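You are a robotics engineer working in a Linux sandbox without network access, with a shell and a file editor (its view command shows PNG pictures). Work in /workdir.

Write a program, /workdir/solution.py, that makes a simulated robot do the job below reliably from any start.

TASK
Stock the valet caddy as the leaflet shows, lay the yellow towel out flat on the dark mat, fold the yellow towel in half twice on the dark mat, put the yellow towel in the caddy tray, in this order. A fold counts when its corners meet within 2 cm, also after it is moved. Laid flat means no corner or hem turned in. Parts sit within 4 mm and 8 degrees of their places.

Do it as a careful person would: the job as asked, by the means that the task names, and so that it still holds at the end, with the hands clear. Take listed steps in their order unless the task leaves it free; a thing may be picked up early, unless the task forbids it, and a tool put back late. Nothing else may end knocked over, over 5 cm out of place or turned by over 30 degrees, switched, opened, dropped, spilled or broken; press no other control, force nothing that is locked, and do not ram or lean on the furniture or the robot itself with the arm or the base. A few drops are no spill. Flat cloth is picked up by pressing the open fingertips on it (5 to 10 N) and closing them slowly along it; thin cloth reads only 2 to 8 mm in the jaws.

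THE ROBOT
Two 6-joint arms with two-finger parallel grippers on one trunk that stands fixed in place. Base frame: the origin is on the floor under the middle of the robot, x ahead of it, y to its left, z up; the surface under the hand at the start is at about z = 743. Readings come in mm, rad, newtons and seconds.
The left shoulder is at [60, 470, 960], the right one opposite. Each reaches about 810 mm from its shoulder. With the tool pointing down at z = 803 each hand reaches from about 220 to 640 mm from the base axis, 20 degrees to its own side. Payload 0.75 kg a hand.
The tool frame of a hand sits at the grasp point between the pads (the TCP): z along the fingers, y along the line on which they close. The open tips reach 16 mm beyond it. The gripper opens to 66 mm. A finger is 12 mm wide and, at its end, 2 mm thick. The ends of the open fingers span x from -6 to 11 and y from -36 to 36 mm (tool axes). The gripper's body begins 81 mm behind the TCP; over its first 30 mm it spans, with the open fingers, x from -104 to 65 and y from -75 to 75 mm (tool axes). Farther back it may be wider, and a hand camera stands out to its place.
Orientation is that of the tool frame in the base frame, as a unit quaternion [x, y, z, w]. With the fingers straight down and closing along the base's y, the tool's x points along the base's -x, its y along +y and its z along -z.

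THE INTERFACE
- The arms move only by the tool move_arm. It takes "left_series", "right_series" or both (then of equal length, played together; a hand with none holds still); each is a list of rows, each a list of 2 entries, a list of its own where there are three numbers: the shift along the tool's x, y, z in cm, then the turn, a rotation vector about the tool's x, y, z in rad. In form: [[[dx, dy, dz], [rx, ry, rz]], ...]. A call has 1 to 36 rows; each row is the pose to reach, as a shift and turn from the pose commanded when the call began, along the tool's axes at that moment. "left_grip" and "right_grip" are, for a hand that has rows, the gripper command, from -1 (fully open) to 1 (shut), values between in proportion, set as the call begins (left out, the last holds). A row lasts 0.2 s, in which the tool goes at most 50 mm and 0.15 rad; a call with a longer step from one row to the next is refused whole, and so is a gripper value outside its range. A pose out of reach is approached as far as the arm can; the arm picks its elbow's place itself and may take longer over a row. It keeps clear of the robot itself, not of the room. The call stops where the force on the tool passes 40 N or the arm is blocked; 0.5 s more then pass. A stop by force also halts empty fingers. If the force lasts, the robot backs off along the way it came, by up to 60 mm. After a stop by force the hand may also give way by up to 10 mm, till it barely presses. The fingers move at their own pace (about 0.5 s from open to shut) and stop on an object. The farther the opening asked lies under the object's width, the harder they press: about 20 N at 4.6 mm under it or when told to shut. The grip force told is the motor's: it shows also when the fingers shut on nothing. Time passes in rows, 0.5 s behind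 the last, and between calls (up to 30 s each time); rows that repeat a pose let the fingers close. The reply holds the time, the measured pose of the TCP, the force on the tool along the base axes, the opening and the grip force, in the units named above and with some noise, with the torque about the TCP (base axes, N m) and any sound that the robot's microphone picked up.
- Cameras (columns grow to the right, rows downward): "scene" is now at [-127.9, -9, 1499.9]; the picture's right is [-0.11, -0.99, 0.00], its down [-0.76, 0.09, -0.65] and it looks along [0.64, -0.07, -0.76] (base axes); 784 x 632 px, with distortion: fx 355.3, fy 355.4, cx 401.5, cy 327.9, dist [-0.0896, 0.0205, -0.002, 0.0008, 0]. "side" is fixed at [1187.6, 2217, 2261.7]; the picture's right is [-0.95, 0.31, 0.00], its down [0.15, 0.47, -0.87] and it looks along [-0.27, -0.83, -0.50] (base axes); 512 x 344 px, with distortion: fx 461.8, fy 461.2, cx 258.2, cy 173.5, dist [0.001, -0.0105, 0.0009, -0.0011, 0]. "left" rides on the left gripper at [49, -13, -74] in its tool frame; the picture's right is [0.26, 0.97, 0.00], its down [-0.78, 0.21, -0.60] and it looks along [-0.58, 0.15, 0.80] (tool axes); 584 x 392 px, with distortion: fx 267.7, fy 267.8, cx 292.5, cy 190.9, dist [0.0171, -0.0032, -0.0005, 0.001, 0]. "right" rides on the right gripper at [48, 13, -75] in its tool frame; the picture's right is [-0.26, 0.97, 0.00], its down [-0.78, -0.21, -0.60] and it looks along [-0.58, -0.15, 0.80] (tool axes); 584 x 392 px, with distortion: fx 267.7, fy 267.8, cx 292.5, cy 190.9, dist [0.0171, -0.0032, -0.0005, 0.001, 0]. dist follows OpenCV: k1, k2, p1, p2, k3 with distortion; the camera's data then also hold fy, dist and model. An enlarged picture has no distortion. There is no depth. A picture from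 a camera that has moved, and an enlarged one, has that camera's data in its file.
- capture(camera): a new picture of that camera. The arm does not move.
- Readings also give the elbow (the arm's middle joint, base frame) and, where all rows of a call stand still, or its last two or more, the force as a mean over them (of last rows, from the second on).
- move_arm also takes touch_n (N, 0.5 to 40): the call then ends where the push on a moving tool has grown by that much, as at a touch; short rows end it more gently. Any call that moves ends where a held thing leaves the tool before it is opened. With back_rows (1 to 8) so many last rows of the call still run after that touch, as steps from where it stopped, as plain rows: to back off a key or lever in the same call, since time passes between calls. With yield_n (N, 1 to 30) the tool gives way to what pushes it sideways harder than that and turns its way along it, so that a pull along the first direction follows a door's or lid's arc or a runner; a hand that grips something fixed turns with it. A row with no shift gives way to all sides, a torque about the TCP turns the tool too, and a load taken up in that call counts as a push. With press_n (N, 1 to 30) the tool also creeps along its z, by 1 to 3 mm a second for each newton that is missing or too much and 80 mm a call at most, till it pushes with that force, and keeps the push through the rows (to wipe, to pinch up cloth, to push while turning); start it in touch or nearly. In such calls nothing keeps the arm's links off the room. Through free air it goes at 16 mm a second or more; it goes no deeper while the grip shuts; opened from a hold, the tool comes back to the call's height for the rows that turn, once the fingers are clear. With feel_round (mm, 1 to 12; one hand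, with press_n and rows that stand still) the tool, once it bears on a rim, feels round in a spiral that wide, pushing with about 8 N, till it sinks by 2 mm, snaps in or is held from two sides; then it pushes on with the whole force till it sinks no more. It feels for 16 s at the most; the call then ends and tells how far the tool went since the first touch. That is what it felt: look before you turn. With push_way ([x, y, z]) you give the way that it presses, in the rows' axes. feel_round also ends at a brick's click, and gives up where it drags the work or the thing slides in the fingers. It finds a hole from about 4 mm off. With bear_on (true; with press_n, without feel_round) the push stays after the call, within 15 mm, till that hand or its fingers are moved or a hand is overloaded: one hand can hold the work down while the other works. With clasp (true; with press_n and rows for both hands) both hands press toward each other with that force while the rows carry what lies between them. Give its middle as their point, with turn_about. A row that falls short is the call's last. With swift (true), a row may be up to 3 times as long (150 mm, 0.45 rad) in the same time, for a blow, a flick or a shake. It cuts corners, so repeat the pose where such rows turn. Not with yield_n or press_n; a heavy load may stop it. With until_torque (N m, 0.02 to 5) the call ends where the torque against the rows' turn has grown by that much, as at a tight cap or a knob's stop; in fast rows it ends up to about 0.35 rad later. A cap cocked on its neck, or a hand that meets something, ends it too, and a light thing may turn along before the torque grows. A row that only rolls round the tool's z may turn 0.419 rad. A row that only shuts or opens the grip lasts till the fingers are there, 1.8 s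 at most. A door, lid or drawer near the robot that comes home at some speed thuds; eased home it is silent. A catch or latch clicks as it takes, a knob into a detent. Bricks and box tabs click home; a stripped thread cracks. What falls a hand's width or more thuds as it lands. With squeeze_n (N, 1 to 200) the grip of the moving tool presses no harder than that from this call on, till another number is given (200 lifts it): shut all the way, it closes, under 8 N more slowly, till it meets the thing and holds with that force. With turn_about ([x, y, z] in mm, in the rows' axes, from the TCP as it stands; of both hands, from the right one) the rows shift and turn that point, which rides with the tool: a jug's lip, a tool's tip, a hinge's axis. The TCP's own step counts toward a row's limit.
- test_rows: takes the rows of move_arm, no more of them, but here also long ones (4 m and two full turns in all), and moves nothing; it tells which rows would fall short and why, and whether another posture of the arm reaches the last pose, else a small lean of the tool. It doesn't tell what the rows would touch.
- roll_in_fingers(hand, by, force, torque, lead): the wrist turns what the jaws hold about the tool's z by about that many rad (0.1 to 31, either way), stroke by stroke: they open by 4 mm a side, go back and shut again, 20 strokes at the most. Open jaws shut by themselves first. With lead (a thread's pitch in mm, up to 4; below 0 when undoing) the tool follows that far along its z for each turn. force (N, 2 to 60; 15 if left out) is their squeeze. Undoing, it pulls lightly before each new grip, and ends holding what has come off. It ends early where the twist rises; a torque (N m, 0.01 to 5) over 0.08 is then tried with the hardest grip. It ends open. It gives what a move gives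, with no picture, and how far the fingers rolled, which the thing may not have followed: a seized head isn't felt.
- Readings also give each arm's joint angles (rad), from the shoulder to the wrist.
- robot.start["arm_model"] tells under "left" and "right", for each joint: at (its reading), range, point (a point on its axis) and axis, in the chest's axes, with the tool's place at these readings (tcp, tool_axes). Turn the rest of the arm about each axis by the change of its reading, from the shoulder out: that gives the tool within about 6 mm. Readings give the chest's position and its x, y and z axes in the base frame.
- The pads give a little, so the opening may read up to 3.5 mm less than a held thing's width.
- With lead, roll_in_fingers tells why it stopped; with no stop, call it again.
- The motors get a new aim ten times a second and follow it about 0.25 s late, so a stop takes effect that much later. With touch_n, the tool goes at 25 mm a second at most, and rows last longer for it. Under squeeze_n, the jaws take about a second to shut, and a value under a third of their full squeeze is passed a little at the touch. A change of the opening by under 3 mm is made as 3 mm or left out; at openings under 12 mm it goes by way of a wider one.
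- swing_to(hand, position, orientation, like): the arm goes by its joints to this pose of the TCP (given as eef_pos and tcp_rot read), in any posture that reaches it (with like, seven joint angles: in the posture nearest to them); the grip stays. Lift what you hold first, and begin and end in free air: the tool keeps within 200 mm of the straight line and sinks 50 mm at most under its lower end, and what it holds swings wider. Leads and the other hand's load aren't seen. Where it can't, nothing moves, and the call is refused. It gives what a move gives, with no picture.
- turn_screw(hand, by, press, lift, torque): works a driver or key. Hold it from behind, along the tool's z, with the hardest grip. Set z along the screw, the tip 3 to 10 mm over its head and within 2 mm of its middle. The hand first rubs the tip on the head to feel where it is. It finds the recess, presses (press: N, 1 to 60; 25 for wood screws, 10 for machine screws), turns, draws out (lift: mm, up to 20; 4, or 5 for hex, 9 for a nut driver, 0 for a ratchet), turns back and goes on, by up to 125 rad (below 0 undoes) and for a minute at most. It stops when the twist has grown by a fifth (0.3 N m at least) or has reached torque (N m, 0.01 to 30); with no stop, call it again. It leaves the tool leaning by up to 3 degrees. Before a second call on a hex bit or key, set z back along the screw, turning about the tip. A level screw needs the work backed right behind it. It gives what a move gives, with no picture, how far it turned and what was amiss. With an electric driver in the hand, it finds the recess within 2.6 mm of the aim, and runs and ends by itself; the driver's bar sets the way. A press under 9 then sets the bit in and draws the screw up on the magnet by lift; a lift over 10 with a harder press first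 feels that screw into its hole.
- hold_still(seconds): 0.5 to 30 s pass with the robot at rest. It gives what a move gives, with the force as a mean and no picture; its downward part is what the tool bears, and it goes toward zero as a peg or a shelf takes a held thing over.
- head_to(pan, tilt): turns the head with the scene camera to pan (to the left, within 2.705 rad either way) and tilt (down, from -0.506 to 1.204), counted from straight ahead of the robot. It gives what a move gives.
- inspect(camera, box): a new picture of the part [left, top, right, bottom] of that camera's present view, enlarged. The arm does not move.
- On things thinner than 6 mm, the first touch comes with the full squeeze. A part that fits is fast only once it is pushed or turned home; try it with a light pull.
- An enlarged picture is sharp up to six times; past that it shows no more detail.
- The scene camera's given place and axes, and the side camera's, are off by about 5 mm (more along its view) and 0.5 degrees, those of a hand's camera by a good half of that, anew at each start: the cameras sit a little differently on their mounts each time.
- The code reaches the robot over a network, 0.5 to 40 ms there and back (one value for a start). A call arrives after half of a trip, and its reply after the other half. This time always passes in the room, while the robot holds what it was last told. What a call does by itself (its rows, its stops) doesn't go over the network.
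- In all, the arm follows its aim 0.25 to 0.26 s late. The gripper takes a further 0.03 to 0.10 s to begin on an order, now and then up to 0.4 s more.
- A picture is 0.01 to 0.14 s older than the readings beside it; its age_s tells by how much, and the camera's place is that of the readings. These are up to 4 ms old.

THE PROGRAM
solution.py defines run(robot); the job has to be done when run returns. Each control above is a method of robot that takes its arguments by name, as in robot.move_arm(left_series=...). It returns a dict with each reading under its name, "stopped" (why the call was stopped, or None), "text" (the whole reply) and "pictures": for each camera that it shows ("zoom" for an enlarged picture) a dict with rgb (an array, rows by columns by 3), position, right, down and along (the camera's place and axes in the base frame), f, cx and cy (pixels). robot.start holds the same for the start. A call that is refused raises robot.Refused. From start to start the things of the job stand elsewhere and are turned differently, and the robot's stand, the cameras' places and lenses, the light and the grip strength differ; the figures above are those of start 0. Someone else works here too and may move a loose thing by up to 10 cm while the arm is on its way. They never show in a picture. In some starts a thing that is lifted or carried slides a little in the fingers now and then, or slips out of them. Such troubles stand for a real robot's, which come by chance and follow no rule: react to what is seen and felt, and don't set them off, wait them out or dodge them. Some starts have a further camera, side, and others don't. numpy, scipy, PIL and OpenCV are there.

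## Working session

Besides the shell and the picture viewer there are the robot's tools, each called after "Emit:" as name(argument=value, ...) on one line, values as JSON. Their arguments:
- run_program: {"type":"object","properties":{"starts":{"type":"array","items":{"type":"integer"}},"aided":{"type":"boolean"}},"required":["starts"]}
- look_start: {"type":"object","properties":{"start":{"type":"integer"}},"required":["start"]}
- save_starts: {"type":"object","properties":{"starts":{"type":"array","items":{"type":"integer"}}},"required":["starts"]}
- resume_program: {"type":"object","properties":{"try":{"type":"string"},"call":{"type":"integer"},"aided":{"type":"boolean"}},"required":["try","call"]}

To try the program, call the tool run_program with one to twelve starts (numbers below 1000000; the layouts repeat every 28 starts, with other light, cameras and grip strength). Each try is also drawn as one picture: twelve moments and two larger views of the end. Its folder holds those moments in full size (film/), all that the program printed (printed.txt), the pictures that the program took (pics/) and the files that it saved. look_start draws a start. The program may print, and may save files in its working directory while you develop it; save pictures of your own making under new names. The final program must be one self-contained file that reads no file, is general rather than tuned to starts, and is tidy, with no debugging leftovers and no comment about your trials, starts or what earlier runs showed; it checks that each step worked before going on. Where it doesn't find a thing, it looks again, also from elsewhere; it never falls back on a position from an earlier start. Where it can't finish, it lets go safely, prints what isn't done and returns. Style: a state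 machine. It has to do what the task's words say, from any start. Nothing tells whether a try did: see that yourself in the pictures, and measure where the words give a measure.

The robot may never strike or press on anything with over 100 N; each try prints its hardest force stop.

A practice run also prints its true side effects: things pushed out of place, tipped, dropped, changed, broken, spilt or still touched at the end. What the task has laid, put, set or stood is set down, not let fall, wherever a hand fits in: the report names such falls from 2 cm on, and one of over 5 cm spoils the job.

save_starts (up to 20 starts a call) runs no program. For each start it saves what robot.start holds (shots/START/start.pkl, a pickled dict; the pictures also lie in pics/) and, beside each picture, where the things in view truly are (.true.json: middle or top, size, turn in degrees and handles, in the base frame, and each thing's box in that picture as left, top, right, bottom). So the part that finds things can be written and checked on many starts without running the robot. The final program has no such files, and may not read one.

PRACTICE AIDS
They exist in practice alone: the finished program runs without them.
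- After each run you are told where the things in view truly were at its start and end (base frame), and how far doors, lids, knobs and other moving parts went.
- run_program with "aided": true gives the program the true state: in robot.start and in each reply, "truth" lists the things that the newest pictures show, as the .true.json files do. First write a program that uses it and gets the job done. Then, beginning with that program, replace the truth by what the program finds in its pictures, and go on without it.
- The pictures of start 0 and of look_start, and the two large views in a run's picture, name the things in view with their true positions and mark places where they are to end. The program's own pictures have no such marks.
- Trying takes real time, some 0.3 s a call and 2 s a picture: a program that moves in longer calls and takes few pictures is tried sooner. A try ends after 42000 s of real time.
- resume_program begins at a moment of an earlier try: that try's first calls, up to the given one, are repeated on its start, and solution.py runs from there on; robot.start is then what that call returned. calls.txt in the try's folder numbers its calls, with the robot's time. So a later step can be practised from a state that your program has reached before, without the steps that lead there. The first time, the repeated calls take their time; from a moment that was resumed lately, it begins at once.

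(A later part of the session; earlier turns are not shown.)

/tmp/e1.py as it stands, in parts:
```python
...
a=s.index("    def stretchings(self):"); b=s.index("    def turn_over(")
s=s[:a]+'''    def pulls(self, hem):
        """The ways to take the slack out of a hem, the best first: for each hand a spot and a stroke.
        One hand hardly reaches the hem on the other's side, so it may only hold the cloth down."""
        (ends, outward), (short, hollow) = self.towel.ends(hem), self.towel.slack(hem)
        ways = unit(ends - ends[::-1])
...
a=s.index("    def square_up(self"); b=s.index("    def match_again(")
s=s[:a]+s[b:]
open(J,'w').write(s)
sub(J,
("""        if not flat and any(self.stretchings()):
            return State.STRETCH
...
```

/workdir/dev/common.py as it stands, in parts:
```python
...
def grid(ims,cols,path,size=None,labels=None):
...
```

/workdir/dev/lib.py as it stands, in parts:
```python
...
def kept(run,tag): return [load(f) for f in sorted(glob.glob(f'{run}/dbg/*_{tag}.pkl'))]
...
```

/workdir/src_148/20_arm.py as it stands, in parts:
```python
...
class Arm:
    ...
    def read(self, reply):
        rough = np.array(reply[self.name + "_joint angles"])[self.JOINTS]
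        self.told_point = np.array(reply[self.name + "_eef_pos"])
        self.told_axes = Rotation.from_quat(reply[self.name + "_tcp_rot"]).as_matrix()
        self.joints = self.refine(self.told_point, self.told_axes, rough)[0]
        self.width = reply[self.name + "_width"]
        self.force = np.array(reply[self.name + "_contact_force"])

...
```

```bash
cd /workdir; sed -n 60,275p src/20_arm.py; sed -n 302,347p src/20_arm.py; tail -8 runs/148_start508/log.txt | cut -c1-200; cat exp/full.py
```

```text
        return joints, False

    def azimuth(self, point):
        return bearing(point[:2] - self.shoulder[:2])

    def solve(self, place, slack=0.0):
        """The joint readings that truly put the tool at a place; None if it is out of reach."""
        axes = place.axes
        wrist = place.point - length(self.home_tcp - self.home_points[4]) * axes[:, 2]
        if length(wrist - self.shoulder) > length(np.diff(self.home_points[[1, 2, 4]], axis=0)).sum():
            return None
        azimuth = self.azimuth(wrist)
        seed = np.array([-self.side * azimuth, 0.3, 1.3, 0.0, 1.2, self.side * (place.yaw - azimuth)])
        joints, found = self.refine(place.point, axes, seed)
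        joints = joints - self.offsets
        within = np.all(joints > self.LOWEST - slack) and np.all(joints < self.HIGHEST + slack)
        return joints if found and within else None

    def reaches(self, *places):
        return all(self.solve(place) is not None for place in places)

    @property
    def place(self):
        """Where the tool truly is."""
        tcp, axes, _ = self.forward(self.joints + self.offsets)
        lean = unit(axes[:2, 2]) * math.acos(np.clip(-axes[2, 2], -1, 1))
        upright = turned([-lean[1], lean[0], 0.0]) @ axes
        near = self.side * (self.joints[5] + self.joints[3] - self.joints[0])
        return Place(tcp, near + wrap(bearing(-upright[:, 0]) - near), lean)

    def lag_after(self, lag, step):
        """The friction's lag once the joints have been asked to turn by a step."""
        share = np.clip(np.abs(step) / 0.003, 0, 1)
        falling = self.LAG_FALLING.copy()
        falling[1] *= length(self.told_point[:2] - self.shoulder[:2]) / 330
        return lag + share * (np.where(step > 0, self.LAG_RISING, falling) - lag)

    def camera(self, joints, eye, offsets, mount):
        """The true origin and axes of the hand camera; eye is its told place on the tool."""
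        tcp, axes, _ = self.forward(joints + offsets)
        return tcp + axes @ (eye[0] + mount[:3]), axes @ turned(mount[3:]) @ eye[1]

    def eye(self, view):
        return self.told_axes.T @ (view.origin - self.told_point), self.told_axes.T @ view.axes

    def finger_outlines(self):
        """For each finger, points in the tool's axes whose hull encloses it."""
        half = self.width / 2
        shape = np.array([[x, y, z] for z, xs, ys in FINGER_SECTIONS for x in xs for y in ys])
        return [(shape + [0, half, 0]) * [1, side, 1] for side in (1, -1)]

    def leaning(self, point, yaw=None, most=0.7, spare=12.0):
        """The most upright place, leaning away from the shoulder, that reaches a point."""
        way = unit(point[:2] - self.shoulder[:2])
        for angle in np.arange(0.0, most + 0.01, 0.05):
            place = Place(np.array(point, float), bearing(way) if yaw is None else yaw, way * angle)
            if self.reaches(place.shifted(at(way * spare, spare))):
                return place
        raise Trouble(f"the {self.name} hand does not reach {np.round(point)}")

    def aimed(self, target, distance, yaw, lean):
        """The place from which the camera sees a target just beyond the open fingertips."""
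        axes = Place(target, yaw, lean).axes
        return Place(target - axes @ (self.eye_point + distance * SIGHT_LINE), yaw, lean)

    def viewpoints(self, target, distance, lowest):
        """Places from which to look down on a target, the best first and each from another side."""
        azimuth, found = self.azimuth(target), []
        for roll in (0.0, 0.8, -0.8, 1.6, -1.6, 2.4, -2.4):
            for outward in np.arange(0.0, 0.9, 0.1):
                lean = outward * heading(azimuth) - 0.3 * heading(azimuth + roll)
                place = self.aimed(target, distance, azimuth + roll, lean)
                if place.point[2] > lowest and self.reaches(place, self.aimed(target, distance, azimuth + roll, 0.9 * lean)):
                    found.append((outward + 0.05 * abs(place.yaw - self.place.yaw), place))
                    break
        return [place for _, place in sorted(found, key=lambda pair: pair[0])]

    def within_reach(self, place):
        """A place in free air, leaning further out or in if that is needed to reach it."""
        way = unit(place.point[:2] - self.shoulder[:2])
        for angle in sorted(0.05 * np.arange(-10, 29), key=lambda angle: abs(angle - 0.01)):
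            leant = replace(place, lean=place.lean + way * angle)
            if self.reaches(leant, leant.shifted(at(way * 8, 0.0))):
                return leant
        raise Trouble(f"the {self.name} hand does not reach {np.round(place.point)}")


FELL_SHORT = "a hand fell short"
SIGHT_LINE = np.array([-0.32, 0.0, 0.947])      # in the tool's axes
# A finger's cross sections in the tool's axes: z, its extent in x, and in y beyond the pad.
FINGER_SECTIONS = [(17.0, (-5.0, 7.0), (0.0, 3.0)),
                   (-14.0, (-8.0, 15.0), (0.0, 14.0)),
                   (-36.0, (-11.0, 17.0), (0.0, 38.0)),
                   (-70.0, (-16.0, 15.0), (0.0, 36.0))]
# The gripper's body as boxes in the tool's axes: its rail, its motor, its stalk and the camera.
BODY = np.array([[[-25.0, -75.0, -111.0], [42.0, 75.0, -81.0]],
                 [[-28.0, -40.0, -170.0], [28.0, 40.0, -111.0]],
                 [[-104.0, -25.0, -150.0], [-28.0, 25.0, -95.0]],
                 [[35.0, -25.0, -90.0], [65.0, 25.0, -62.0]]])
BODY_POINTS = np.array([point for box in BODY for point in itertools.product(*np.linspace(*box, 6).T)])


def hands_apart(first, second):
    """The gap between the bodies of two hands at their places."""
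    points = np.vstack([a.local(b.world(BODY_POINTS)) for a, b in ((first, second), (second, first))])[:, None]
    return float(length(np.maximum(BODY[:, 0] - points, points - BODY[:, 1]).clip(0)).min())


class Rig:
    """The robot's controls in terms of true places."""

    def __init__(self, robot):
        self.robot, self.time = robot, robot.start["time"]
        self.left, self.right = self.arms = [Arm(name, robot.start) for name in ("left", "right")]

    def other(self, arm):
        return self.right if arm is self.left else self.left

    def _read(self, reply):
        self.time = reply["time"]
        for arm in self.arms:
            arm.read(reply)
        return reply

    def wait(self, seconds):
        self._read(self.robot.hold_still(seconds=seconds))

    @staticmethod
    def _steps(paths, speed):
        """The paths cut into rows, with the same number of rows for each arm."""
        steps = {arm: [] for arm in paths}
        starts = {arm: arm.place for arm in paths}
        for goals in zip(*paths.values()):
            goals = dict(zip(paths, goals))
            count = max(max(length(goal.point - starts[arm].point),
                            330 * length(turn_of(goal.axes @ starts[arm].axes.T)),
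                            330 * abs(goal.yaw - starts[arm].yaw))
                        for arm, goal in goals.items()) / (0.2 * speed)
            count = max(1, math.ceil(count))
            for arm, goal in goals.items():
                steps[arm] += [starts[arm].toward(goal, (i + 1) / count) for i in range(count)]
            starts = goals
        return steps

    def _keep_apart(self, ways):
        now = {arm: arm.place for arm in self.arms}
        least = min(5.0, hands_apart(*now.values()) - 2)
        for places in zip(*ways.values()):
            if hands_apart(*{**now, **dict(zip(ways, places))}.values()) < least:
                raise Trouble("the hands would meet")

    def move(self, paths, speed=200.0, opening=None, pause=0, **options):
        """Takes each arm through its places (mm a second); returns why it stopped, or None."""
        paths = {arm: path if isinstance(path, list) else [path] for arm, path in paths.items()}
        plans, ways = {}, self._steps(paths, speed)
        self._keep_apart(ways)
        for arm, steps in ways.items():
            plans[arm] = [arm.solve(step, slack=0.1) for step in steps + steps[-1:] * pause]
            if any(joints is None for joints in plans[arm]):
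                raise Trouble(f"a way is out of the {arm.name} hand's reach")
        first, count = 0, len(next(iter(plans.values())))
        while first < count:
            call = dict(options)
            lags = {}
            for arm, plan in plans.items():
                call[arm.name + "_series"], lags[arm] = self._rows(arm, plan[first:first + 36])
            stopped = self._call(call, plans, opening)
            for arm, lag in lags.items():
                arm.lag = lag * (0.0 if stopped else 1.0)
            brushed = re.search(r"row (\d+).*left the tool", stopped or "")
            if stopped and (not brushed or any(arm.load for arm in plans)):
                return stopped
            first += max(1, int(brushed[1]) - 1) if brushed else 36     # cloth that slides off is no hindrance
        short = any(length(arm.place.point - path[-1].point) > 25 for arm, path in paths.items())
        return FELL_SHORT if short else None

    @staticmethod
    def _rows(arm, plan):
        """Rows that lead the joints by their friction's lag, and the lag at their end."""
        origin, axes, _ = arm.forward(arm.joints + arm.lag)
        rows, lag, last = [], arm.lag, arm.joints
        shift, turn = np.zeros(3), np.eye(3)
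        for joints in plan:
            lag, last = arm.lag_after(lag, joints - last), joints
            tcp, tool, _ = arm.forward(joints + lag)
            step, swing = axes.T @ (tcp - origin) - shift, turn_of(turn.T @ axes.T @ tool)
            share = 1 / max(1.0, length(step) / 49, length(swing) / 0.147)
            shift, turn = shift + share * step, turn @ turned(share * swing)
            rows.append([(shift / 10).tolist(), turn_of(turn).tolist()])
        return rows, lag

    def _call(self, call, arms, opening):
        if opening is not None:
            for arm in arms:
                call[arm.name + "_grip"] = float(np.clip(1 - 2 * opening / FULL_OPENING, -1, 1))
        try:
            return self._read(self.robot.move_arm(**call))["stopped"]
        except self.robot.Refused as refusal:
            raise Trouble(f"a move was refused: {refusal}") from None

    def allows(self, arm, place):
        """Whether the robot lets a hand go straight to a place, which may be near its own deck."""
        origin, axes, _ = arm.forward(arm.joints + arm.lag)
        joints = arm.solve(place, slack=0.1)
        if joints is None:
            return False
        tcp, tool, _ = arm.forward(joints)
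        row = [(axes.T @ (tcp - origin) / 10).tolist(), turn_of(axes.T @ tool).tolist()]
        return "fall short" not in self.robot.test_rows(**{arm.name + "_series": [row]})["text"]

    def stay(self, arms, rows=1, opening=None, **options):
        """Rows that stand still, to work the fingers or to press."""
        call = {arm.name + "_series": [[[0, 0, 0], [0, 0, 0]]] * rows for arm in arms}
        return self._call({**call, **options}, arms, opening)

    def press(self, shifts, force, rows, opening=None, **options):
    def travel(self, arm, goal, height=TRAVEL_Z, **options):
        """Goes up, over and down to a place."""
        here = arm.place
        path = [goal]
        if goal.point[2] < height - 5:
            path.insert(0, arm.within_reach(goal.at_height(height)))
        if here.point[2] < height - 15:
            path.insert(0, arm.within_reach(here.at_height(height)))
        self.go({arm: path}, **options)

    def step_clear(self, arm):
        """Takes a hand a step away from the other, in the best way that is free."""
        there = self.other(arm).place
        steps = [arm.place.shifted(at(90 * way, 25.0)) for way in heading(arm.side * np.linspace(0, math.pi, 7))]
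        for step in sorted(steps, key=lambda step: -hands_apart(step, there)):
            with suppress(Trouble):
                if clearance(arm.within_reach(step), arm.width, arm.obstacles) > 5:
                    return self.go({arm: arm.within_reach(step)})

    def rest(self, arm):
        """Draws a hand back to its own side, out of the other's way."""
        goal = Place(at(arm.shoulder[:2] + [270.0, 0.0], TRAVEL_Z + 40), 0.0)
        if hands_apart(arm.place.at_height(self.other(arm).place.point[2]), self.other(arm).place) < 60:
            self.step_clear(arm)
        if length(arm.place.point - goal.point) > 60:
            self.travel(arm, goal)

    def _true_view(self, arm, picture):
        view = View(picture)
        view.rgb = cv2.transform(view.rgb, np.diag(arm.gains))
        view.joints, view.eye = arm.joints, arm.eye(view)
        view.origin, view.axes = arm.camera(arm.joints, view.eye, arm.offsets, arm.mount)
        return view.behind([arm.place.world(outline) for outline in arm.finger_outlines()])

    def look(self, arm):
        return self._true_view(arm, self.robot.capture(camera=arm.name)["pictures"][arm.name])

    def enlarge(self, arm, view, points, margin=0.0):
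        """An enlarged picture of the part of a present view that holds the points."""
        pixels = view.project(points).reshape(-1, 2)
        low = np.clip(pixels.min(0) - margin, 0, view.size - 12)
        high = np.clip(pixels.max(0) + margin, low + 10, view.size - 1)
        reply = self.robot.inspect(camera=arm.name, box=[int(v) for v in (*low, *high)])
        return self._true_view(arm, reply["pictures"]["zoom"])


[825 1312s 2454r]   drag [-0.33,-0.64] lead [3.4,-5.7] [-6.7,6.0,8.7]
[827 1312s 2455r] SWEEP [6.8,-26.4] reach [36.9,60.4] edge [3.6,-23.6] L1(29,54,z2) L2(31,54,z2) L3(25,50,z13) L4(16,41,z13)
[828 1313s 2462r]   drag [0.58,-0.83] lead [4.2,-6.0] [-8.6,8.1,8.7]
[831 1316s 2474r] TROUBLE the towel's edges are not to be seen
[835 1334s 2488r] == FIND_TOWEL
[835 1334s 2488r] SAVED job
[846 1354s 2506r] TOWEL scan [[292.0,-631.0,757.0],[274.0,-626.0,745.0],[271.0,-627.0,745.0],[279.0,-631.0,755.0]] open 0.26 top 775.00 {}
[846 1354s 2506r] end
LAY={0: (0, [484, -532], 0.47), 1: (0, [439, -522], 0.7), 2: (0, [498, -536], -0.02), 3: (0, [388, -419], -1.68), 4: (0, [420, -564], -0.82), 5: (0, [531, -583], -0.54), 6: (0, [467, -399], -1.2), 7: (0, [491, -479], -1.45), 8: (0, [418, -484], 0.28), 9: (0, [474, -373], -0.98), 10: (0, [502, -479], -2.95), 11: (0, [420, -424], 0.03), 12: (0, [402, -473], -0.68), 13: (0, [350, -482], 0.1), 14: (0, [414, -460], -1.27), 15: (0, [440, -464], 1.19), 16: (0, [397, -395], 0.12), 17: (0, [453, -480], -1.75), 18: (0, [405, -509], 0.28), 19: (0, [394, -407], 1.54), 20: (0, [442, -457], -1.68), 21: (0, [417, -451], -1.52), 22: (0, [368, -381], 1.68), 23: (0, [476, -385], 0.35), 24: (0, [471, -518], -1.26), 25: (0, [513, -365], -0.21), 26: (0, [473, -358], 2.88), 27: (0, [501, -549], 0.45)}
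def LAYOUT(job): return min(LAY, key=lambda n: length(job.caddy.origin - LAY[n][1]) + 100 * abs(wrap(job.caddy.yaw - LAY[n][2])))
def VARIANT(job): return LAYOUT(job)
BUDGET = 2600
def watch(job, state):
    if _time.time() - Dev.cur.t0 > BUDGET - {State.DRAW_OUT:900,State.SPREAD:500,State.FOLD_ONCE:300,State.FOLD_AGAIN:300}.get(state,0) and state < State.STOW: raise Over
    trace('==', state.name)
    if job.caddy: save_job(job)
def blame(t): trace('TROUBLE' if isinstance(t, Trouble) else 'CRASH', t if isinstance(t, Trouble) else _tb.format_exc()[-700:].replace('\n', ' '))
_ct = Job.check_tray
def check_tray(job):
    _ct(job); trace('== DONE'); snap('done', at(job.left_at, 760.), (130, 130, 20)); return State.DONE
Job.check_tray = check_tray
_run = run
def main(robot):
    Dev.jaws = False
    with suppress(Over): _run(robot)
run=guarded(main)
```

```bash
cd /workdir; for r in 138_start465 146_start485; do grep -n -B12 -A1 "not in the fingers" runs/$r/log.txt | grep -v SAVED | cut -c1-330; done; sed -n 1,58p src/20_arm.py
```

```text
56-[105 165s 171r] == HAND_OVER
58-[107 167s 173r]   grip gap 23.00 pitch 0.00 roll -0.00
59-[109 169s 175r] blue seen 0.73 [-6.0,0.0] [-1.67,-0.72,0.0]
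60-[110 171s 176r]   settle [-0.65,0.52] 0.90 4.64
61-[111 175s 179r]   settle [1.13,1.23] 0.09 3.15
62-[112 176s 181r]   shut 39.80 [-0.9,1.2,66.0] [0.6,3.1,-1000.0]
63-[114 178s 183r]   held [-1.06,-0.42,0.42,-0.58] 0 0.38
64-[114 178s 183r]   grip gap 44.42 pitch -0.00 roll -0.00
65-[114 178s 183r]   carry at 848.00
66-[115 180s 186r]    ! move_arm stopped in row 6 (left hand): the held thing left the tool; the commanded pose is now the measured one
67:[115 180s 186r] TROUBLE a part is not in the fingers
68-[115 180s 186r] == FIND_CADDY
87-[134 214s 256r] == HAND_OVER
89-[135 217s 259r]   grip gap 62.43 pitch 0.00 roll -0.00
90-[137 219s 261r] red seen 0.83 [-3.0,3.0] [1.7,5.2,0.0]
91-[138 221s 262r]   settle [0.72,0.72] -0.68 8.38
92-[139 225s 266r]   settle [0.13,0.24] -0.05 2.00
93-[140 226s 268r]   shut 39.60 [-0.2,0.0,65.9] [-0.6,1.9,-1000.0]
94-[142 227s 270r]   held [-1.0,-0.66,0.4,-0.29] 0 0.47
95-[142 227s 270r]   grip gap 44.53 pitch 0.00 roll -0.00
96-[142 227s 270r]   carry at 848.00
97-[144 230s 274r]   held [-0.04,0.18,-0.02,4.08] 0 0.57
98-[146 236s 282r]    ! move_arm stopped in row 6 (left hand): the held thing left the tool; the commanded pose is now the measured one
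99:[146 236s 282r] TROUBLE a part is not in the fingers
100-[146 236s 282r] == FIND_CADDY
--
106-[159 254s 304r] parts [red,[254.8,138.0],0.15] [black,[269.8,345.0],0.85] [white,[293.8,294.0],0.70] [green,[482.8,534.0],0.75] [purple,[332.8,399.0],0.78]
107-[167 267s 320r] parts [red,[284.8,111.0],0.50] [black,[269.8,345.0],0.91] [white,[293.8,291.0],0.84] [green,[482.8,534.0],0.73] [purple,[335.8,396.0],0.78]
108-[176 282s 338r] parts [red,[284.8,111.0],0.50] [black,[269.8,345.0],0.91] [white,[293.8,291.0],0.84] [green,[482.8,534.0],0.73] [purple,[335.8,396.0],0.78]
109-[176 282s 338r] == NEXT_PART
111-[176 282s 338r] == HAND_OVER
113-[177 287s 342r]   grip gap 45.00 pitch 0.00 roll -0.00
114-[179 290s 345r] red seen 0.70 [-9.0,-3.0] [0.8,-12.1,0.0]
115-[180 292s 347r]   settle [-0.55,-0.64] -0.56 2.26
116-[181 296s 350r]   settle [0.58,0.93] 0.31 4.82
117-[182 298s 351r]   shut 0.00 [0.6,1.3,66.0] [-1.5,0.1,-1000.0]
118:[183 299s 353r] TROUBLE a part is not in the fingers
119-[183 299s 353r] == FIND_CADDY
--
142-[237 404s 467r] parts [red,[284.8,114.0],0.48] [black,[272.8,345.0],0.86] [white,[293.8,294.0],0.85] [green,[482.8,534.0],0.73] [purple,[335.8,396.0],0.77]
143-[246 425s 488r] parts [red,[308.8,36.0],0.42] [black,[272.8,345.0],0.86] [white,[293.8,294.0],0.84] [green,[482.8,534.0],0.73] [purple,[335.8,396.0],0.77]
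144-[246 425s 488r] == NEXT_PART
146-[246 425s 488r] == SEAT_PART
148-[246 425s 488r]   grip gap 26.64 pitch 0.00 roll 1.56
149-[246 425s 488r]   grip gap 45.00 pitch 0.00 roll -0.00
150-[248 431s 493r] red seen 0.54 [-27.0,-3.0] [-14.2,0.1,0.0]
151-[249 432s 495r]   settle [-1.12,-0.66] 3.06 5.10
152-[250 438s 499r]   settle [1.29,-0.11] -2.48 6.47
153-[251 439s 500r]   shut 0.00 [-3.9,-1.8,59.3] [11.9,3.5,-999.9]
154:[252 440s 501r] TROUBLE a part is not in the fingers
155-[252 440s 501r] == FIND_CADDY
# ---------------------------------------------------------------- the arms

class Arm:
    """One arm's kinematics, with its calibrated joint offsets and its joints' friction."""

    JOINTS = [0, 1, 3, 4, 5, 6]
    LAG_RISING = np.array([3.0, 10.0, 8.0, 3.0, 2.0, 4.0]) / 1000
    LAG_FALLING = np.array([-3.0, -25.0, -6.0, -3.0, -9.0, -4.0]) / 1000
    LOWEST = np.array([-2.0, -1.2, 0.55, -1.5, 0.2, -2.9])
    HIGHEST = np.array([2.0, 1.05, 2.7, 1.5, 2.1, 2.9])

    def __init__(self, name, start):
        model, chest = start["arm_model"][name], np.array(start["chest position"])
        self.name = name
        self.side = 1.0 if name == "left" else -1.0
        self.home = np.array(model["at"])[self.JOINTS]
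        self.home_axes = unit(np.array(model["axis"])[self.JOINTS])
        self.home_points = np.array(model["point"])[self.JOINTS] + chest
        self.home_tcp = np.array(model["tcp"]) + chest
        self.home_tool = Rotation.from_matrix(np.array(model["tool_axes"]).T).as_matrix()
        self.shoulder = self.home_points[1]
        self.offsets = np.zeros(6)      # true joint angles less the readings
        self.mount = np.zeros(6)        # the camera's shift and turn on its mount
        self.lag = np.zeros(6)          # commanded joint angles less the readings
        self.gains = np.ones(3)         # the camera's white balance
        self.load = None                # the part that the fingers hold
        self.obstacles = []             # the parts that stand by while it handles the towel
        self.read(start)
        self.eye_point = self.eye(View(start["pictures"][name]))[0]

    def read(self, reply):
        rough = np.array(reply[self.name + "_joint angles"])[self.JOINTS]
        self.told_point = np.array(reply[self.name + "_eef_pos"])
        self.told_axes = Rotation.from_quat(reply[self.name + "_tcp_rot"]).as_matrix()
        self.joints = self.refine(self.told_point, self.told_axes, rough)[0]
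        self.width = reply[self.name + "_width"]
        self.force = np.array(reply[self.name + "_contact_force"])

    def forward(self, joints):
        """The TCP, the tool's axes and the Jacobian at these joint angles."""
        turn, shift = np.eye(3), np.zeros(3)
        axes, points = [], []
        for axis, point, angle in zip(self.home_axes, self.home_points, joints - self.home):
            axes.append(turn @ axis)
            points.append(turn @ point + shift)
            turn = turn @ turned(axis * angle)
            shift = points[-1] - turn @ point
        tcp = turn @ self.home_tcp + shift
        jacobian = np.hstack([np.cross(axes, tcp - np.array(points)), axes]).T
        return tcp, turn @ self.home_tool, jacobian

    def refine(self, point, axes, joints):
        for _ in range(20):
            tcp, tool, jacobian = self.forward(joints)
            error = np.r_[point - tcp, turn_of(axes @ tool.T)]
            if length(error[:3]) < 0.05 and length(error[3:]) < 2e-4:
                return joints, True
            step = np.linalg.lstsq(jacobian, error, rcond=None)[0]
```

```bash
cd /workdir; sed -n 110,293p src/40_kit.py; sed -n 1,183p src/10_geometry.py | grep -n "class Place" -A60
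```

```text
        values = values + share * spans * trials[best]
    return values, float(scores[best].mean() ** 2)


def part_edges(shape, foot, axis, eye):
    """The edges by which a part with this foot and axis shows to an eye, each with a point on
    the side of the body's colour, or its own start where that is neither side."""
    side = unit(np.cross(axis, eye - foot))
    plane = np.array([side, np.cross(axis, side)])      # its second axis points away from the eye
    rim, sole = ring(shape.top_radius) @ plane, ring(shape.radius - 0.3)[19:30] @ plane
    far, near = foot + shape.height * axis + rim[:17], foot + (shape.height - shape.cap) * axis + rim[19:30]
    edges = [(far, far[:, :1] - (shape.cap == 0) * 0.5 * rim[:17, :1]),
             (near, near[:, :1] - (shape.cap > 0) * 5 * axis),
             (foot + axis + sole, foot + 9 * axis + sole[:, :1])]
    tangent = math.asin(min(shape.radius / max((foot - eye) @ plane[1], 1.0), 0.9))
    for angle in (-tangent, math.pi + tangent):
        outward = shape.radius * heading(angle) @ plane
        flank = line(foot + outward + 0.1 * shape.shoulder * axis, foot + outward + shape.shoulder * axis, 14)
        edges.append((flank, flank[:, :1] - 0.5 * outward))
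    return np.concatenate([np.concatenate(pair, 1) for pair in edges])


def roundness(view, grid, z, radius):
    """How well a level circle about each point of a grid shows as an edge, from 0 to 1."""
    step = round(grid[1, 0, 0] - grid[0, 0, 0])
    points = at(plan_grid(grid[0, 0], grid[-1, -1] + 0.5, 1.0), z)
    slope = np.gradient(blurred(np.log(view.sample(blurred(view.rgb.mean(2), 0.7), points) + 12), 0.8))
    strength = np.tanh(np.hypot(*slope) / 0.04) * view.sees(points)
    offsets = plan_grid([-16, -16], [17, 17], 1.0)
    band = np.exp(-((length(offsets) - radius) / 1.2) ** 2)
    slope_angle, band_angle = np.arctan2(*slope), np.arctan2(offsets[..., 0], offsets[..., 1])
    match = sum(cv2.filter2D(strength * wave(2 * slope_angle), -1, band * wave(2 * band_angle) / band.sum())
                for wave in (np.cos, np.sin))
    return ndimage.maximum_filter(match, step)[::step, ::step]


def find_parts(views, parts, low, high, level=BENCH_Z):
    """Where the parts stand within a rectangle, and how sure each is (0 to 1)."""
    step = 3.0
    grid = plan_grid(np.subtract(low, 40), np.add(high, 40), step)
    totals, weights = ({part: np.zeros(grid.shape[:2]) for part in parts} for _ in range(2))

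    def mean_over(image, radius, inner=None):
        offsets = length(plan_grid([-36, -36], [37, 37], step))
        kernel = ((offsets <= radius) & (offsets >= (inner or 0))).astype(np.float32)
        return cv2.filter2D(image, -1, kernel / kernel.sum())

    for view in views:
        for part in parts:
            shape = part.shape
            body = likeness(view.rgb, part.colour) * view.free
            top = likeness(view.rgb, "white") * view.free if shape is BOTTLE else body
            high_up, lower = (at(grid, level + z) for z in (shape.height, 0.85 * shape.shoulder))
            face, rim = view.sample(top, high_up), shape.top_radius
            score = mean_over(face, rim - 3) - 1.1 * mean_over(face, rim + 9, rim + 3)
            if shape is BOTTLE:
                score = np.minimum(score + 0.3, 2 * mean_over(view.sample(body, lower), shape.radius - 2))
            elif part.colour == "black":
                column = [view.sample(body, at(grid, level + z)) for z in (12, 52, 68)]
                flank = sum(mean_over(face, rim - 4) - 0.8 * mean_over(face, rim + 12, rim + 4)
                            for face in column) / len(column)
                score = ramp(flank, 0.0, 0.3) * 1.8 * (roundness(view, grid, level + shape.height, rim) - 0.3)
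            elif part.colour == "white":
                capped = sum(likeness(view.rgb, other.colour) for other in PARTS if other.shape is BOTTLE)
                score = score - 3 * mean_over(view.sample(capped, high_up), rim + 7)
            weight = mean_over(view.sample(view.free, high_up), rim + 6) > 0.97
            weight = weight * ramp(-unit(high_up - view.origin)[..., 2], 0.45, 0.75)
            totals[part] += weight * np.maximum(score, 0)
            weights[part] += weight
    found = {}
    for part in parts:
        scores = totals[part] / (weights[part] + 0.3) * np.all((grid >= low) & (grid <= high), -1)
        best = np.unravel_index(scores.argmax(), scores.shape)
        found[part] = grid[best], float(scores[best])
    return found


def measure_standing(view, part, foot):
    """The foot of an upright part, refined on its edges; None if they do not show."""
    shift, contrast = fit_edges(
        view, lambda shift: part_edges(part.shape, foot + at(shift, 0.0), UP, view.origin), [10, 10], part.colour)
    return foot + at(shift, 0.0) if contrast > 0.22 else None


def without(view, shape, foot, axis=UP):
    """A copy of a view in which a part counts as hiding what is behind it."""
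    side = unit(np.cross(axis, [1.0, 0.0, 0.0]))
    circle = ring(1.0)[:, 0] @ [side, np.cross(axis, side)]
    sections = ((0.0, shape.radius), (shape.shoulder, shape.radius), (shape.height, shape.top_radius))
    return view.behind([np.vstack([foot + z * axis + (radius + 2) * circle for z, radius in sections])])


def find_caddy(views, low, high):
    """The caddy's frame within a rectangle of the bench, and how sure it is (0 to 1)."""
    step = 4.0
    grid = plan_grid(np.subtract(low, 200), np.add(high, 200), step)
    points = at(grid, BLOCK_Z)
    votes, counts = np.zeros(grid.shape[:2]), np.zeros(grid.shape[:2])
    for view in views:
        value = view.rgb.max(2)
        teal = likeness(view.rgb, "teal")
        if teal.sum() > 300:
            teal = teal * (value > 0.62 * np.percentile(value[teal > 0.5], 70))
        seen = view.sees(points) & (unit(points - view.origin)[..., 2] < -0.5)
        votes += seen * (2 * view.sample(teal, points) - 1)
        counts += seen
    evidence = (votes / np.maximum(counts, 1)).astype(np.float32)
    around, best = plan_grid([-208, -208], [209, 209], step), (0.0, None)
    for yaw in np.arange(-math.pi, math.pi, 0.06):
        local = Frame(np.zeros(2), yaw).local(around)
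        beyond = (np.abs(local) - BLOCK[2]).max(-1)
        pattern = np.where(beyond < 0, np.where(local[..., 1] > BLOCK[0, 1], 1.0, 0.25), -1.0 * (beyond < 20))
        for shape, holes in HOLES.items():
            pattern[length(local[..., None, :] - holes).min(-1) < shape.radius] = -2.0
        scores = cv2.filter2D(evidence, -1, (pattern / np.abs(pattern).sum()).astype(np.float32))
        if scores.max() > best[0]:
            best = float(scores.max()), Frame(grid[np.unravel_index(scores.argmax(), scores.shape)], yaw)
    return best[1], best[0]


def measure_caddy(view, caddy, filled=()):
    """The caddy's frame, refined on the block's outline and its empty holes; None if they do
    not show."""
    edges = [line(BLOCK[i - 1], BLOCK[i], 24) for i in range(4)]
    for shape, holes in HOLES.items():
        edges += [hole + ring(shape.radius + HOLE_PLAY) for hole in holes
                  if not any(length(hole - other) < 1 for other in filled)]
    edges = np.concatenate(edges)

    def moved(values):
        block = Frame(caddy.world(BLOCK.mean(0)) + values[:2], caddy.yaw + values[2])
        return Frame(block.world(-BLOCK.mean(0)), block.yaw)

    values, contrast = fit_edges(view, lambda values: at(moved(values).world(edges), BLOCK_Z), [8, 8, 0.06])
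    trace('caddy contrast', contrast)  # dev
    return moved(values) if contrast > 0.22 else None


def caddy_drawings(view):
    """The corner pixels of dark four-sided drawings on white paper, the squarest first."""
    colour = blurred(view.rgb, 0.7)
    value, chroma = colour.max(2), np.ptp(colour, axis=2)
    paper = (chroma < 0.16 * value) & (value > 0.7 * np.percentile(value[view.free], 90))
    found = []
    for contour in cv2.findContours(paper.astype(np.uint8), cv2.RETR_LIST, cv2.CHAIN_APPROX_NONE)[0]:
        area, hull = cv2.contourArea(contour), cv2.convexHull(contour)
        if area < 0.003 * view.lens[0, 0] ** 2 or len(hull) < 4:
            continue
        corners = cv2.approxPolyN(hull.astype(np.float32), 4).reshape(-1, 2)
        inside = cv2.fillConvexPoly(np.zeros(paper.shape, np.uint8), hull, 1) > 0
        red, green, blue = np.median(colour[inside], 0)
        filling = area / (cv2.contourArea(corners) + 1)
        if (len(corners) == 4 and filling > 0.88 and view.free[inside].all()
                and min(green, blue) > 1.2 * red and paper[inside].mean() < 0.3):
            found.append((filling, corners))
    return [corners for _, corners in sorted(found, key=lambda pair: -pair[0])]


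def read_drawing(view, corners):
    """Each part's hole as a drawing of the caddy from above shows it; None if it does not."""
    if cv2.contourArea(corners, oriented=True) > 0:
        corners = corners[::-1]
    outline = np.float32([[-102, -161], [102, -161], [102, 161], [-102, 161]])
    patch = plan_grid([-1, -1], [1.01, 1.01], 0.1).reshape(-1, 2)
    patch = patch[length(patch) <= 1]
    maps = {part: likeness(view.rgb, part.colour) for part in PARTS}
    maps[PARTS[4]] = ramp(view.rgb.min(2) / np.percentile(view.rgb.min(2), 90), 0.45, 0.65)
    for turn in range(4):
        warp = cv2.getPerspectiveTransform(outline, np.roll(corners, turn, 0).astype(np.float32))
        layout, clear = {}, True
        for shape, holes in HOLES.items():
            parts = [part for part in PARTS if part.shape is shape]
            spots = cv2.perspectiveTransform(holes[:, None] + (shape.radius + 8) * patch, warp)
            shares = np.array([pick(maps[part], spots).mean(1) * (part.colour != "black") for part in parts])
            trace('shares', turn, shares)  # dev
            for row, column in zip(*linear_sum_assignment(-shares)):
                layout[parts[row]] = holes[column]
                rivals = np.delete(shares[row], column).max()
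                clear &= parts[row].colour == "black" or shares[row, column] > 0.03 + 2 * rivals
        if clear:
            return layout
    return None


64:class Place:
65-    """A tool pose: the TCP, the heading the hand camera looks in when the fingers point
66-    down, and the lean of the fingers from the vertical (direction times angle)."""
67-    point: np.ndarray
68-    yaw: float
69-    lean: np.ndarray = field(default_factory=lambda: np.zeros(2))
70-
71-    @property
72-    def axes(self):
73-        tilt = turned([self.lean[1], -self.lean[0], 0.0])
74-        return tilt @ turned(self.yaw * UP) @ np.diag([-1.0, 1.0, -1.0])
75-
76-    @property
77-    def tip(self):
78-        return self.point + TIP * self.axes[:, 2]
79-
80-    @property
81-    def tilt(self):
82-        return float(self.lean @ heading(self.yaw))
83-
84-    def world(self, local):
85-        return self.point + np.asarray(local, float) @ self.axes.T
86-
87-    def local(self, world):
88-        return (np.asarray(world, float) - self.point) @ self.axes
89-
90-    def shifted(self, shift):
91-        return replace(self, point=self.point + shift)
92-
93-    def at_height(self, z):
94-        return replace(self, point=at(self.point, z))
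95-
96-    def with_tip(self, tip):
97-        return self.shifted(tip - self.tip)
98-
99-    def toward(self, other, share):
100-        return Place(self.point + share * (other.point - self.point),
101-                     self.yaw + share * (other.yaw - self.yaw),
102-                     self.lean + share * (other.lean - self.lean))
103-
104-
105-class View:
106-    """A picture with the place and lens of the camera that took it."""
107-
108-    def __init__(self, picture):
109-        self.rgb = np.ascontiguousarray(picture["rgb"])
110-        self.origin = np.array(picture["position"], float)
111-        u, _, v = np.linalg.svd(np.array([picture["right"], picture["down"], picture["along"]]))
112-        self.axes = (u @ v).T
113-        self.lens = np.array([[picture["f"], 0, picture["cx"]],
114-                              [0, picture.get("fy", picture["f"]), picture["cy"]], [0, 0, 1.0]])
115-        self.distortion = np.array(picture.get("dist", np.zeros(5)), float)
116-        self.size = np.array(self.rgb.shape[1::-1])
117-        self.free = np.ones(self.rgb.shape[:2], bool)       # not hidden by the fingers
118-
119-    def project(self, points):
120-        local = (np.asarray(points, float) - self.origin) @ self.axes
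121-        depth = np.maximum(local[..., 2], 1e-3)
122-        x, y = local[..., 0] / depth, local[..., 1] / depth
123-        square = np.minimum(x * x + y * y, 4.0)
124-        k1, k2, p1, p2, k3 = self.distortion
```

```bash
cd /workdir/dev; cat > vi.py <<'EOF'
from lib import *
ims=[];lab=[]
for r,idx in (('138_start465',1),('146_start485',1),('146_start485',2)):
    ks=kept('/workdir/runs/'+r,'items'); print(r,[(k['n'],len(k['obj'])) for k in ks])
    k=ks[idx]
    for v in k['obj'][-4:]: ims.append(v.rgb); lab.append(r[-3:]+' '+str(k['n']))
    print({n:(t['centre'],t.get('tilt'),t.get('yaw')) for n,t in k['truth'].items() if t.get('tilt',0)>20})
    print([t for n,t in k['truth'].items() if t.get('tilt',0)>20 and 'bottle' in n])
grid(ims,4,'/workdir/view/a.png',size=(470,315),labels=lab)
EOF
python3 vi.py
```

```text
138_start465 [(52, 4), (60, 8), (128, 4), (137, 8), (146, 12), (163, 4), (172, 8), (181, 12), (240, 4), (249, 8), (258, 12), (274, 4), (282, 8), (291, 12), (307, 4), (315, 8), (325, 12), (337, 4), (345, 8), (355, 12)]
{}
[]
146_start485 [(52, 4), (159, 4), (167, 8), (176, 12), (196, 4), (204, 8), (213, 12), (229, 4), (237, 8), (246, 12), (265, 4), (273, 8), (282, 12), (297, 4), (307, 8), (316, 12), (335, 4), (344, 8), (353, 12), (368, 4), (376, 8), (385, 12), (401, 4), (409, 8), (418, 12)]
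{'wheel cleaner bottle': ([293.0, 79.0, 764.0], 90, -171.0)}
[{'name': 'wheel cleaner bottle', 'centre': [293.0, 79.0, 764.0], 'size': [42.0, 42.0, 120.0], 'yaw': -171.0, 'tilt': 90, 'foot_top_z': [740.0, 788.0]}]
146_start485 [(52, 4), (159, 4), (167, 8), (176, 12), (196, 4), (204, 8), (213, 12), (229, 4), (237, 8), (246, 12), (265, 4), (273, 8), (282, 12), (297, 4), (307, 8), (316, 12), (335, 4), (344, 8), (353, 12), (368, 4), (376, 8), (385, 12), (401, 4), (409, 8), (418, 12)]
{'wheel cleaner bottle': ([293.0, 79.0, 764.0], 90, -171.0)}
[{'name': 'wheel cleaner bottle', 'centre': [293.0, 79.0, 764.0], 'size': [42.0, 42.0, 120.0], 'yaw': -171.0, 'tilt': 90, 'foot_top_z': [740.0, 788.0]}]
```

View /workdir/view/a.png

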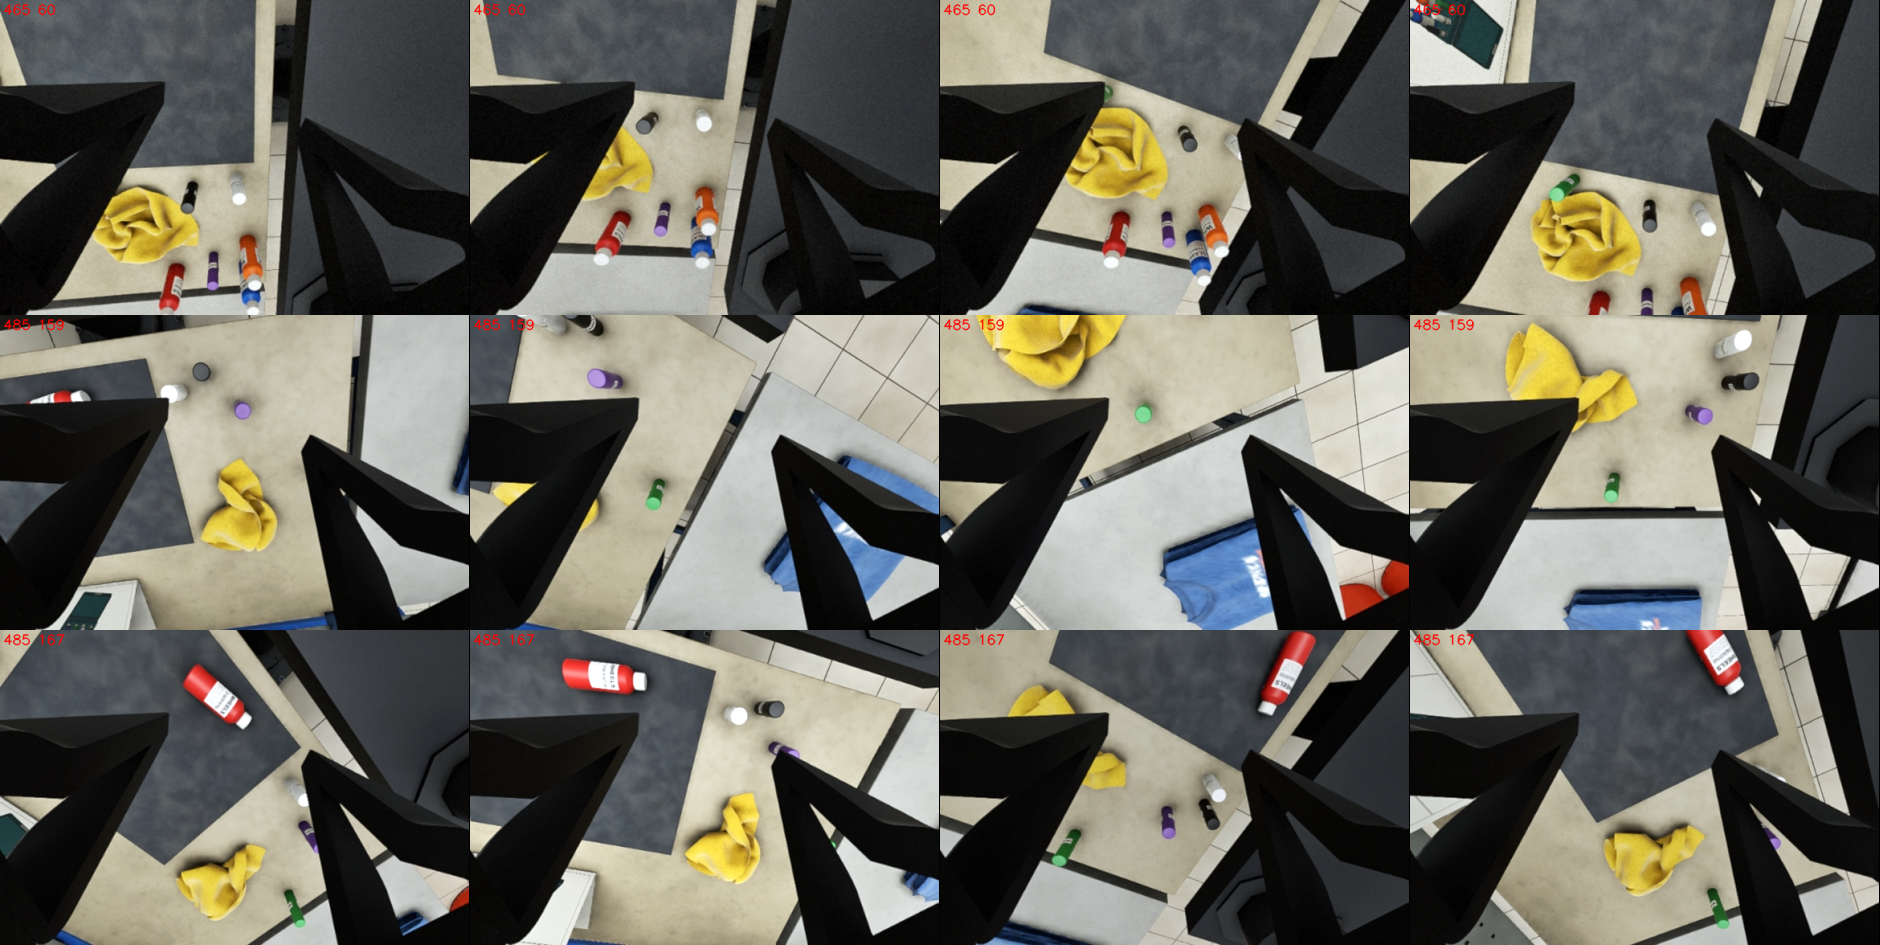

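```bash
cd /workdir; python3 - <<'EOF'
import glob,re
n=0
for r in sorted(glob.glob('runs/*_start*')):
    try: L=open(r+'/log.txt').read().split('\n')
    except: continue
    if sum('  shut' in l for l in L)==0: continue
    n+=1
    for i,l in enumerate(L):
        if 'left the tool' in l and any('carry at' in x or '  shut' in x or 'held [' in x for x in L[i-2:i]):
            part=[x for x in L[:i] if ' seen ' in x][-1].split('] ')[1].split()[0]
            st=[x for x in L[:i] if '== ' in x][-1:]
            later=[x.split('] ',1)[1][:40] for x in L[i+1:] if 'TROUBLE' in x][:3]
            print(r[5:],l.split(']')[0],part,st and st[0].split('== ')[1],[x.split('] ')[1].strip()[:16] for x in L[i-2:i]],'seated',sum('RESULT' in x for x in L),later)
print(n)
EOF
cd dev; python3 - <<'EOF'
from lib import *
for k in kept('/workdir/runs/138_start465','items')[2:6]: print(k['n'],k['truth'].get('glass cleaner bottle'))
EOF
```

```text
019_start5 [60 104s 133r red HAND_OVER ['grip gap 57.59 p', 'carry at 848.00'] seated 6 ['TROUBLE a part slipped out of the finger', 'TROUBLE the touch-up paint stick is not ', 'TROUBLE a part is not in the fingers']
044_start12 [86 144s 208r orange SEAT_PART ['grip gap 218.67 ', 'carry at 810.00'] seated 1 ['TROUBLE a part is not in the fingers', 'TROUBLE the wax bottle is not where it w', 'TROUBLE the wax bottle is not where it w']
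044_start18 [121 196s 276r blue SEAT_PART ['grip gap 38.33 p', 'carry at 810.00'] seated 2 ['TROUBLE a part is not in the fingers', 'TROUBLE the glass cleaner bottle is not ', 'TROUBLE the glass cleaner bottle is not ']
044_start5 [60 105s 148r red HAND_OVER ['grip gap 63.17 p', 'carry at 848.00'] seated 0 ['TROUBLE a part is not in the fingers', 'TROUBLE the wheel cleaner bottle is not ', 'TROUBLE the wheel cleaner bottle is not ']
046_start19 [62 102s 124r orange HAND_OVER ['grip gap 49.54 p', 'carry at 893.00'] seated 1 ['TROUBLE a part is not in the fingers', 'TROUBLE a part is not in the fingers', 'TROUBLE the glass cleaner bottle is not ']
046_start19 [144 232s 280r blue HAND_OVER ['grip gap 46.66 p', 'carry at 773.00'] seated 1 ['TROUBLE a part is not in the fingers', 'TROUBLE the glass cleaner bottle is not ', 'TROUBLE the glass cleaner bottle is not ']
046_start2 [200 319s 386r white HAND_OVER ['grip gap 62.79 p', 'carry at 773.00'] seated 7 ['TROUBLE a part is not in the fingers', "TROUBLE the towel's other hem is not to "]
048_start117 [119 200s 248r red SEAT_PART ['grip gap 15.97 p', 'carry at 900.00'] seated 6 ['TROUBLE a part is not in the fingers', 'TROUBLE the touch-up paint stick is not ', 'TROUBLE the touch-up paint stick is not ']
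089_start206 [68 107s 141r orange HAND_OVER ['grip gap 43.73 p', 'carry at 788.00'] seated 7 ['TROUBLE a carry ended early: stopped in ', 'TROUBLE no second corner of the towel st', 'TROUBLE the hands would meet']
089_start206 [68 107s 141r orange HAND_OVER ['carry at 788.00', '! move_arm stopp'] seated 7 ['TROUBLE no second corner of the towel st', 'TROUBLE the hands would meet', 'TROUBLE the towel slipped out of the fin']
114_start314 [162 263s 296r red HAND_OVER ['grip gap 46.58 p', 'carry at 848.00'] seated 2 ['TROUBLE a part is not in the fingers', 'TROUBLE the wheel cleaner bottle is not ', 'TROUBLE a part is not in the fingers']
138_start465 [115 180s 186r blue HAND_OVER ['grip gap 44.42 p', 'carry at 848.00'] seated 2 ['TROUBLE a part is not in the fingers', 'TROUBLE the glass cleaner bottle is not ', 'TROUBLE the glass cleaner bottle is not ']
146_start485 [146 236s 282r red HAND_OVER ['carry at 848.00', 'held [-0.04,0.18'] seated 2 ['TROUBLE a part is not in the fingers', 'TROUBLE a part is not in the fingers', 'TROUBLE the wheel cleaner bottle is not ']
220
128 {'name': 'glass cleaner bottle', 'centre': [212.0, 457.0, 799.0], 'size': [42.0, 42.0, 120.0], 'yaw': 39.0, 'tilt': 38, 'foot_top_z': [734.0, 863.0]}
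137 {'name': 'glass cleaner bottle', 'centre': [213.0, 458.0, 799.0], 'size': [42.0, 42.0, 120.0], 'yaw': 39.0, 'tilt': 38, 'foot_top_z': [735.0, 863.0]}
146 {'name': 'glass cleaner bottle', 'centre': [213.0, 458.0, 799.0], 'size': [42.0, 42.0, 120.0], 'yaw': 39.0, 'tilt': 39, 'foot_top_z': [735.0, 862.0]}
163 {'name': 'glass cleaner bottle', 'centre': [283.0, 534.0, 761.0], 'size': [42.0, 42.0, 120.0], 'yaw': -147.0, 'tilt': 90, 'foot_top_z': [732.0, 790.0]}
```

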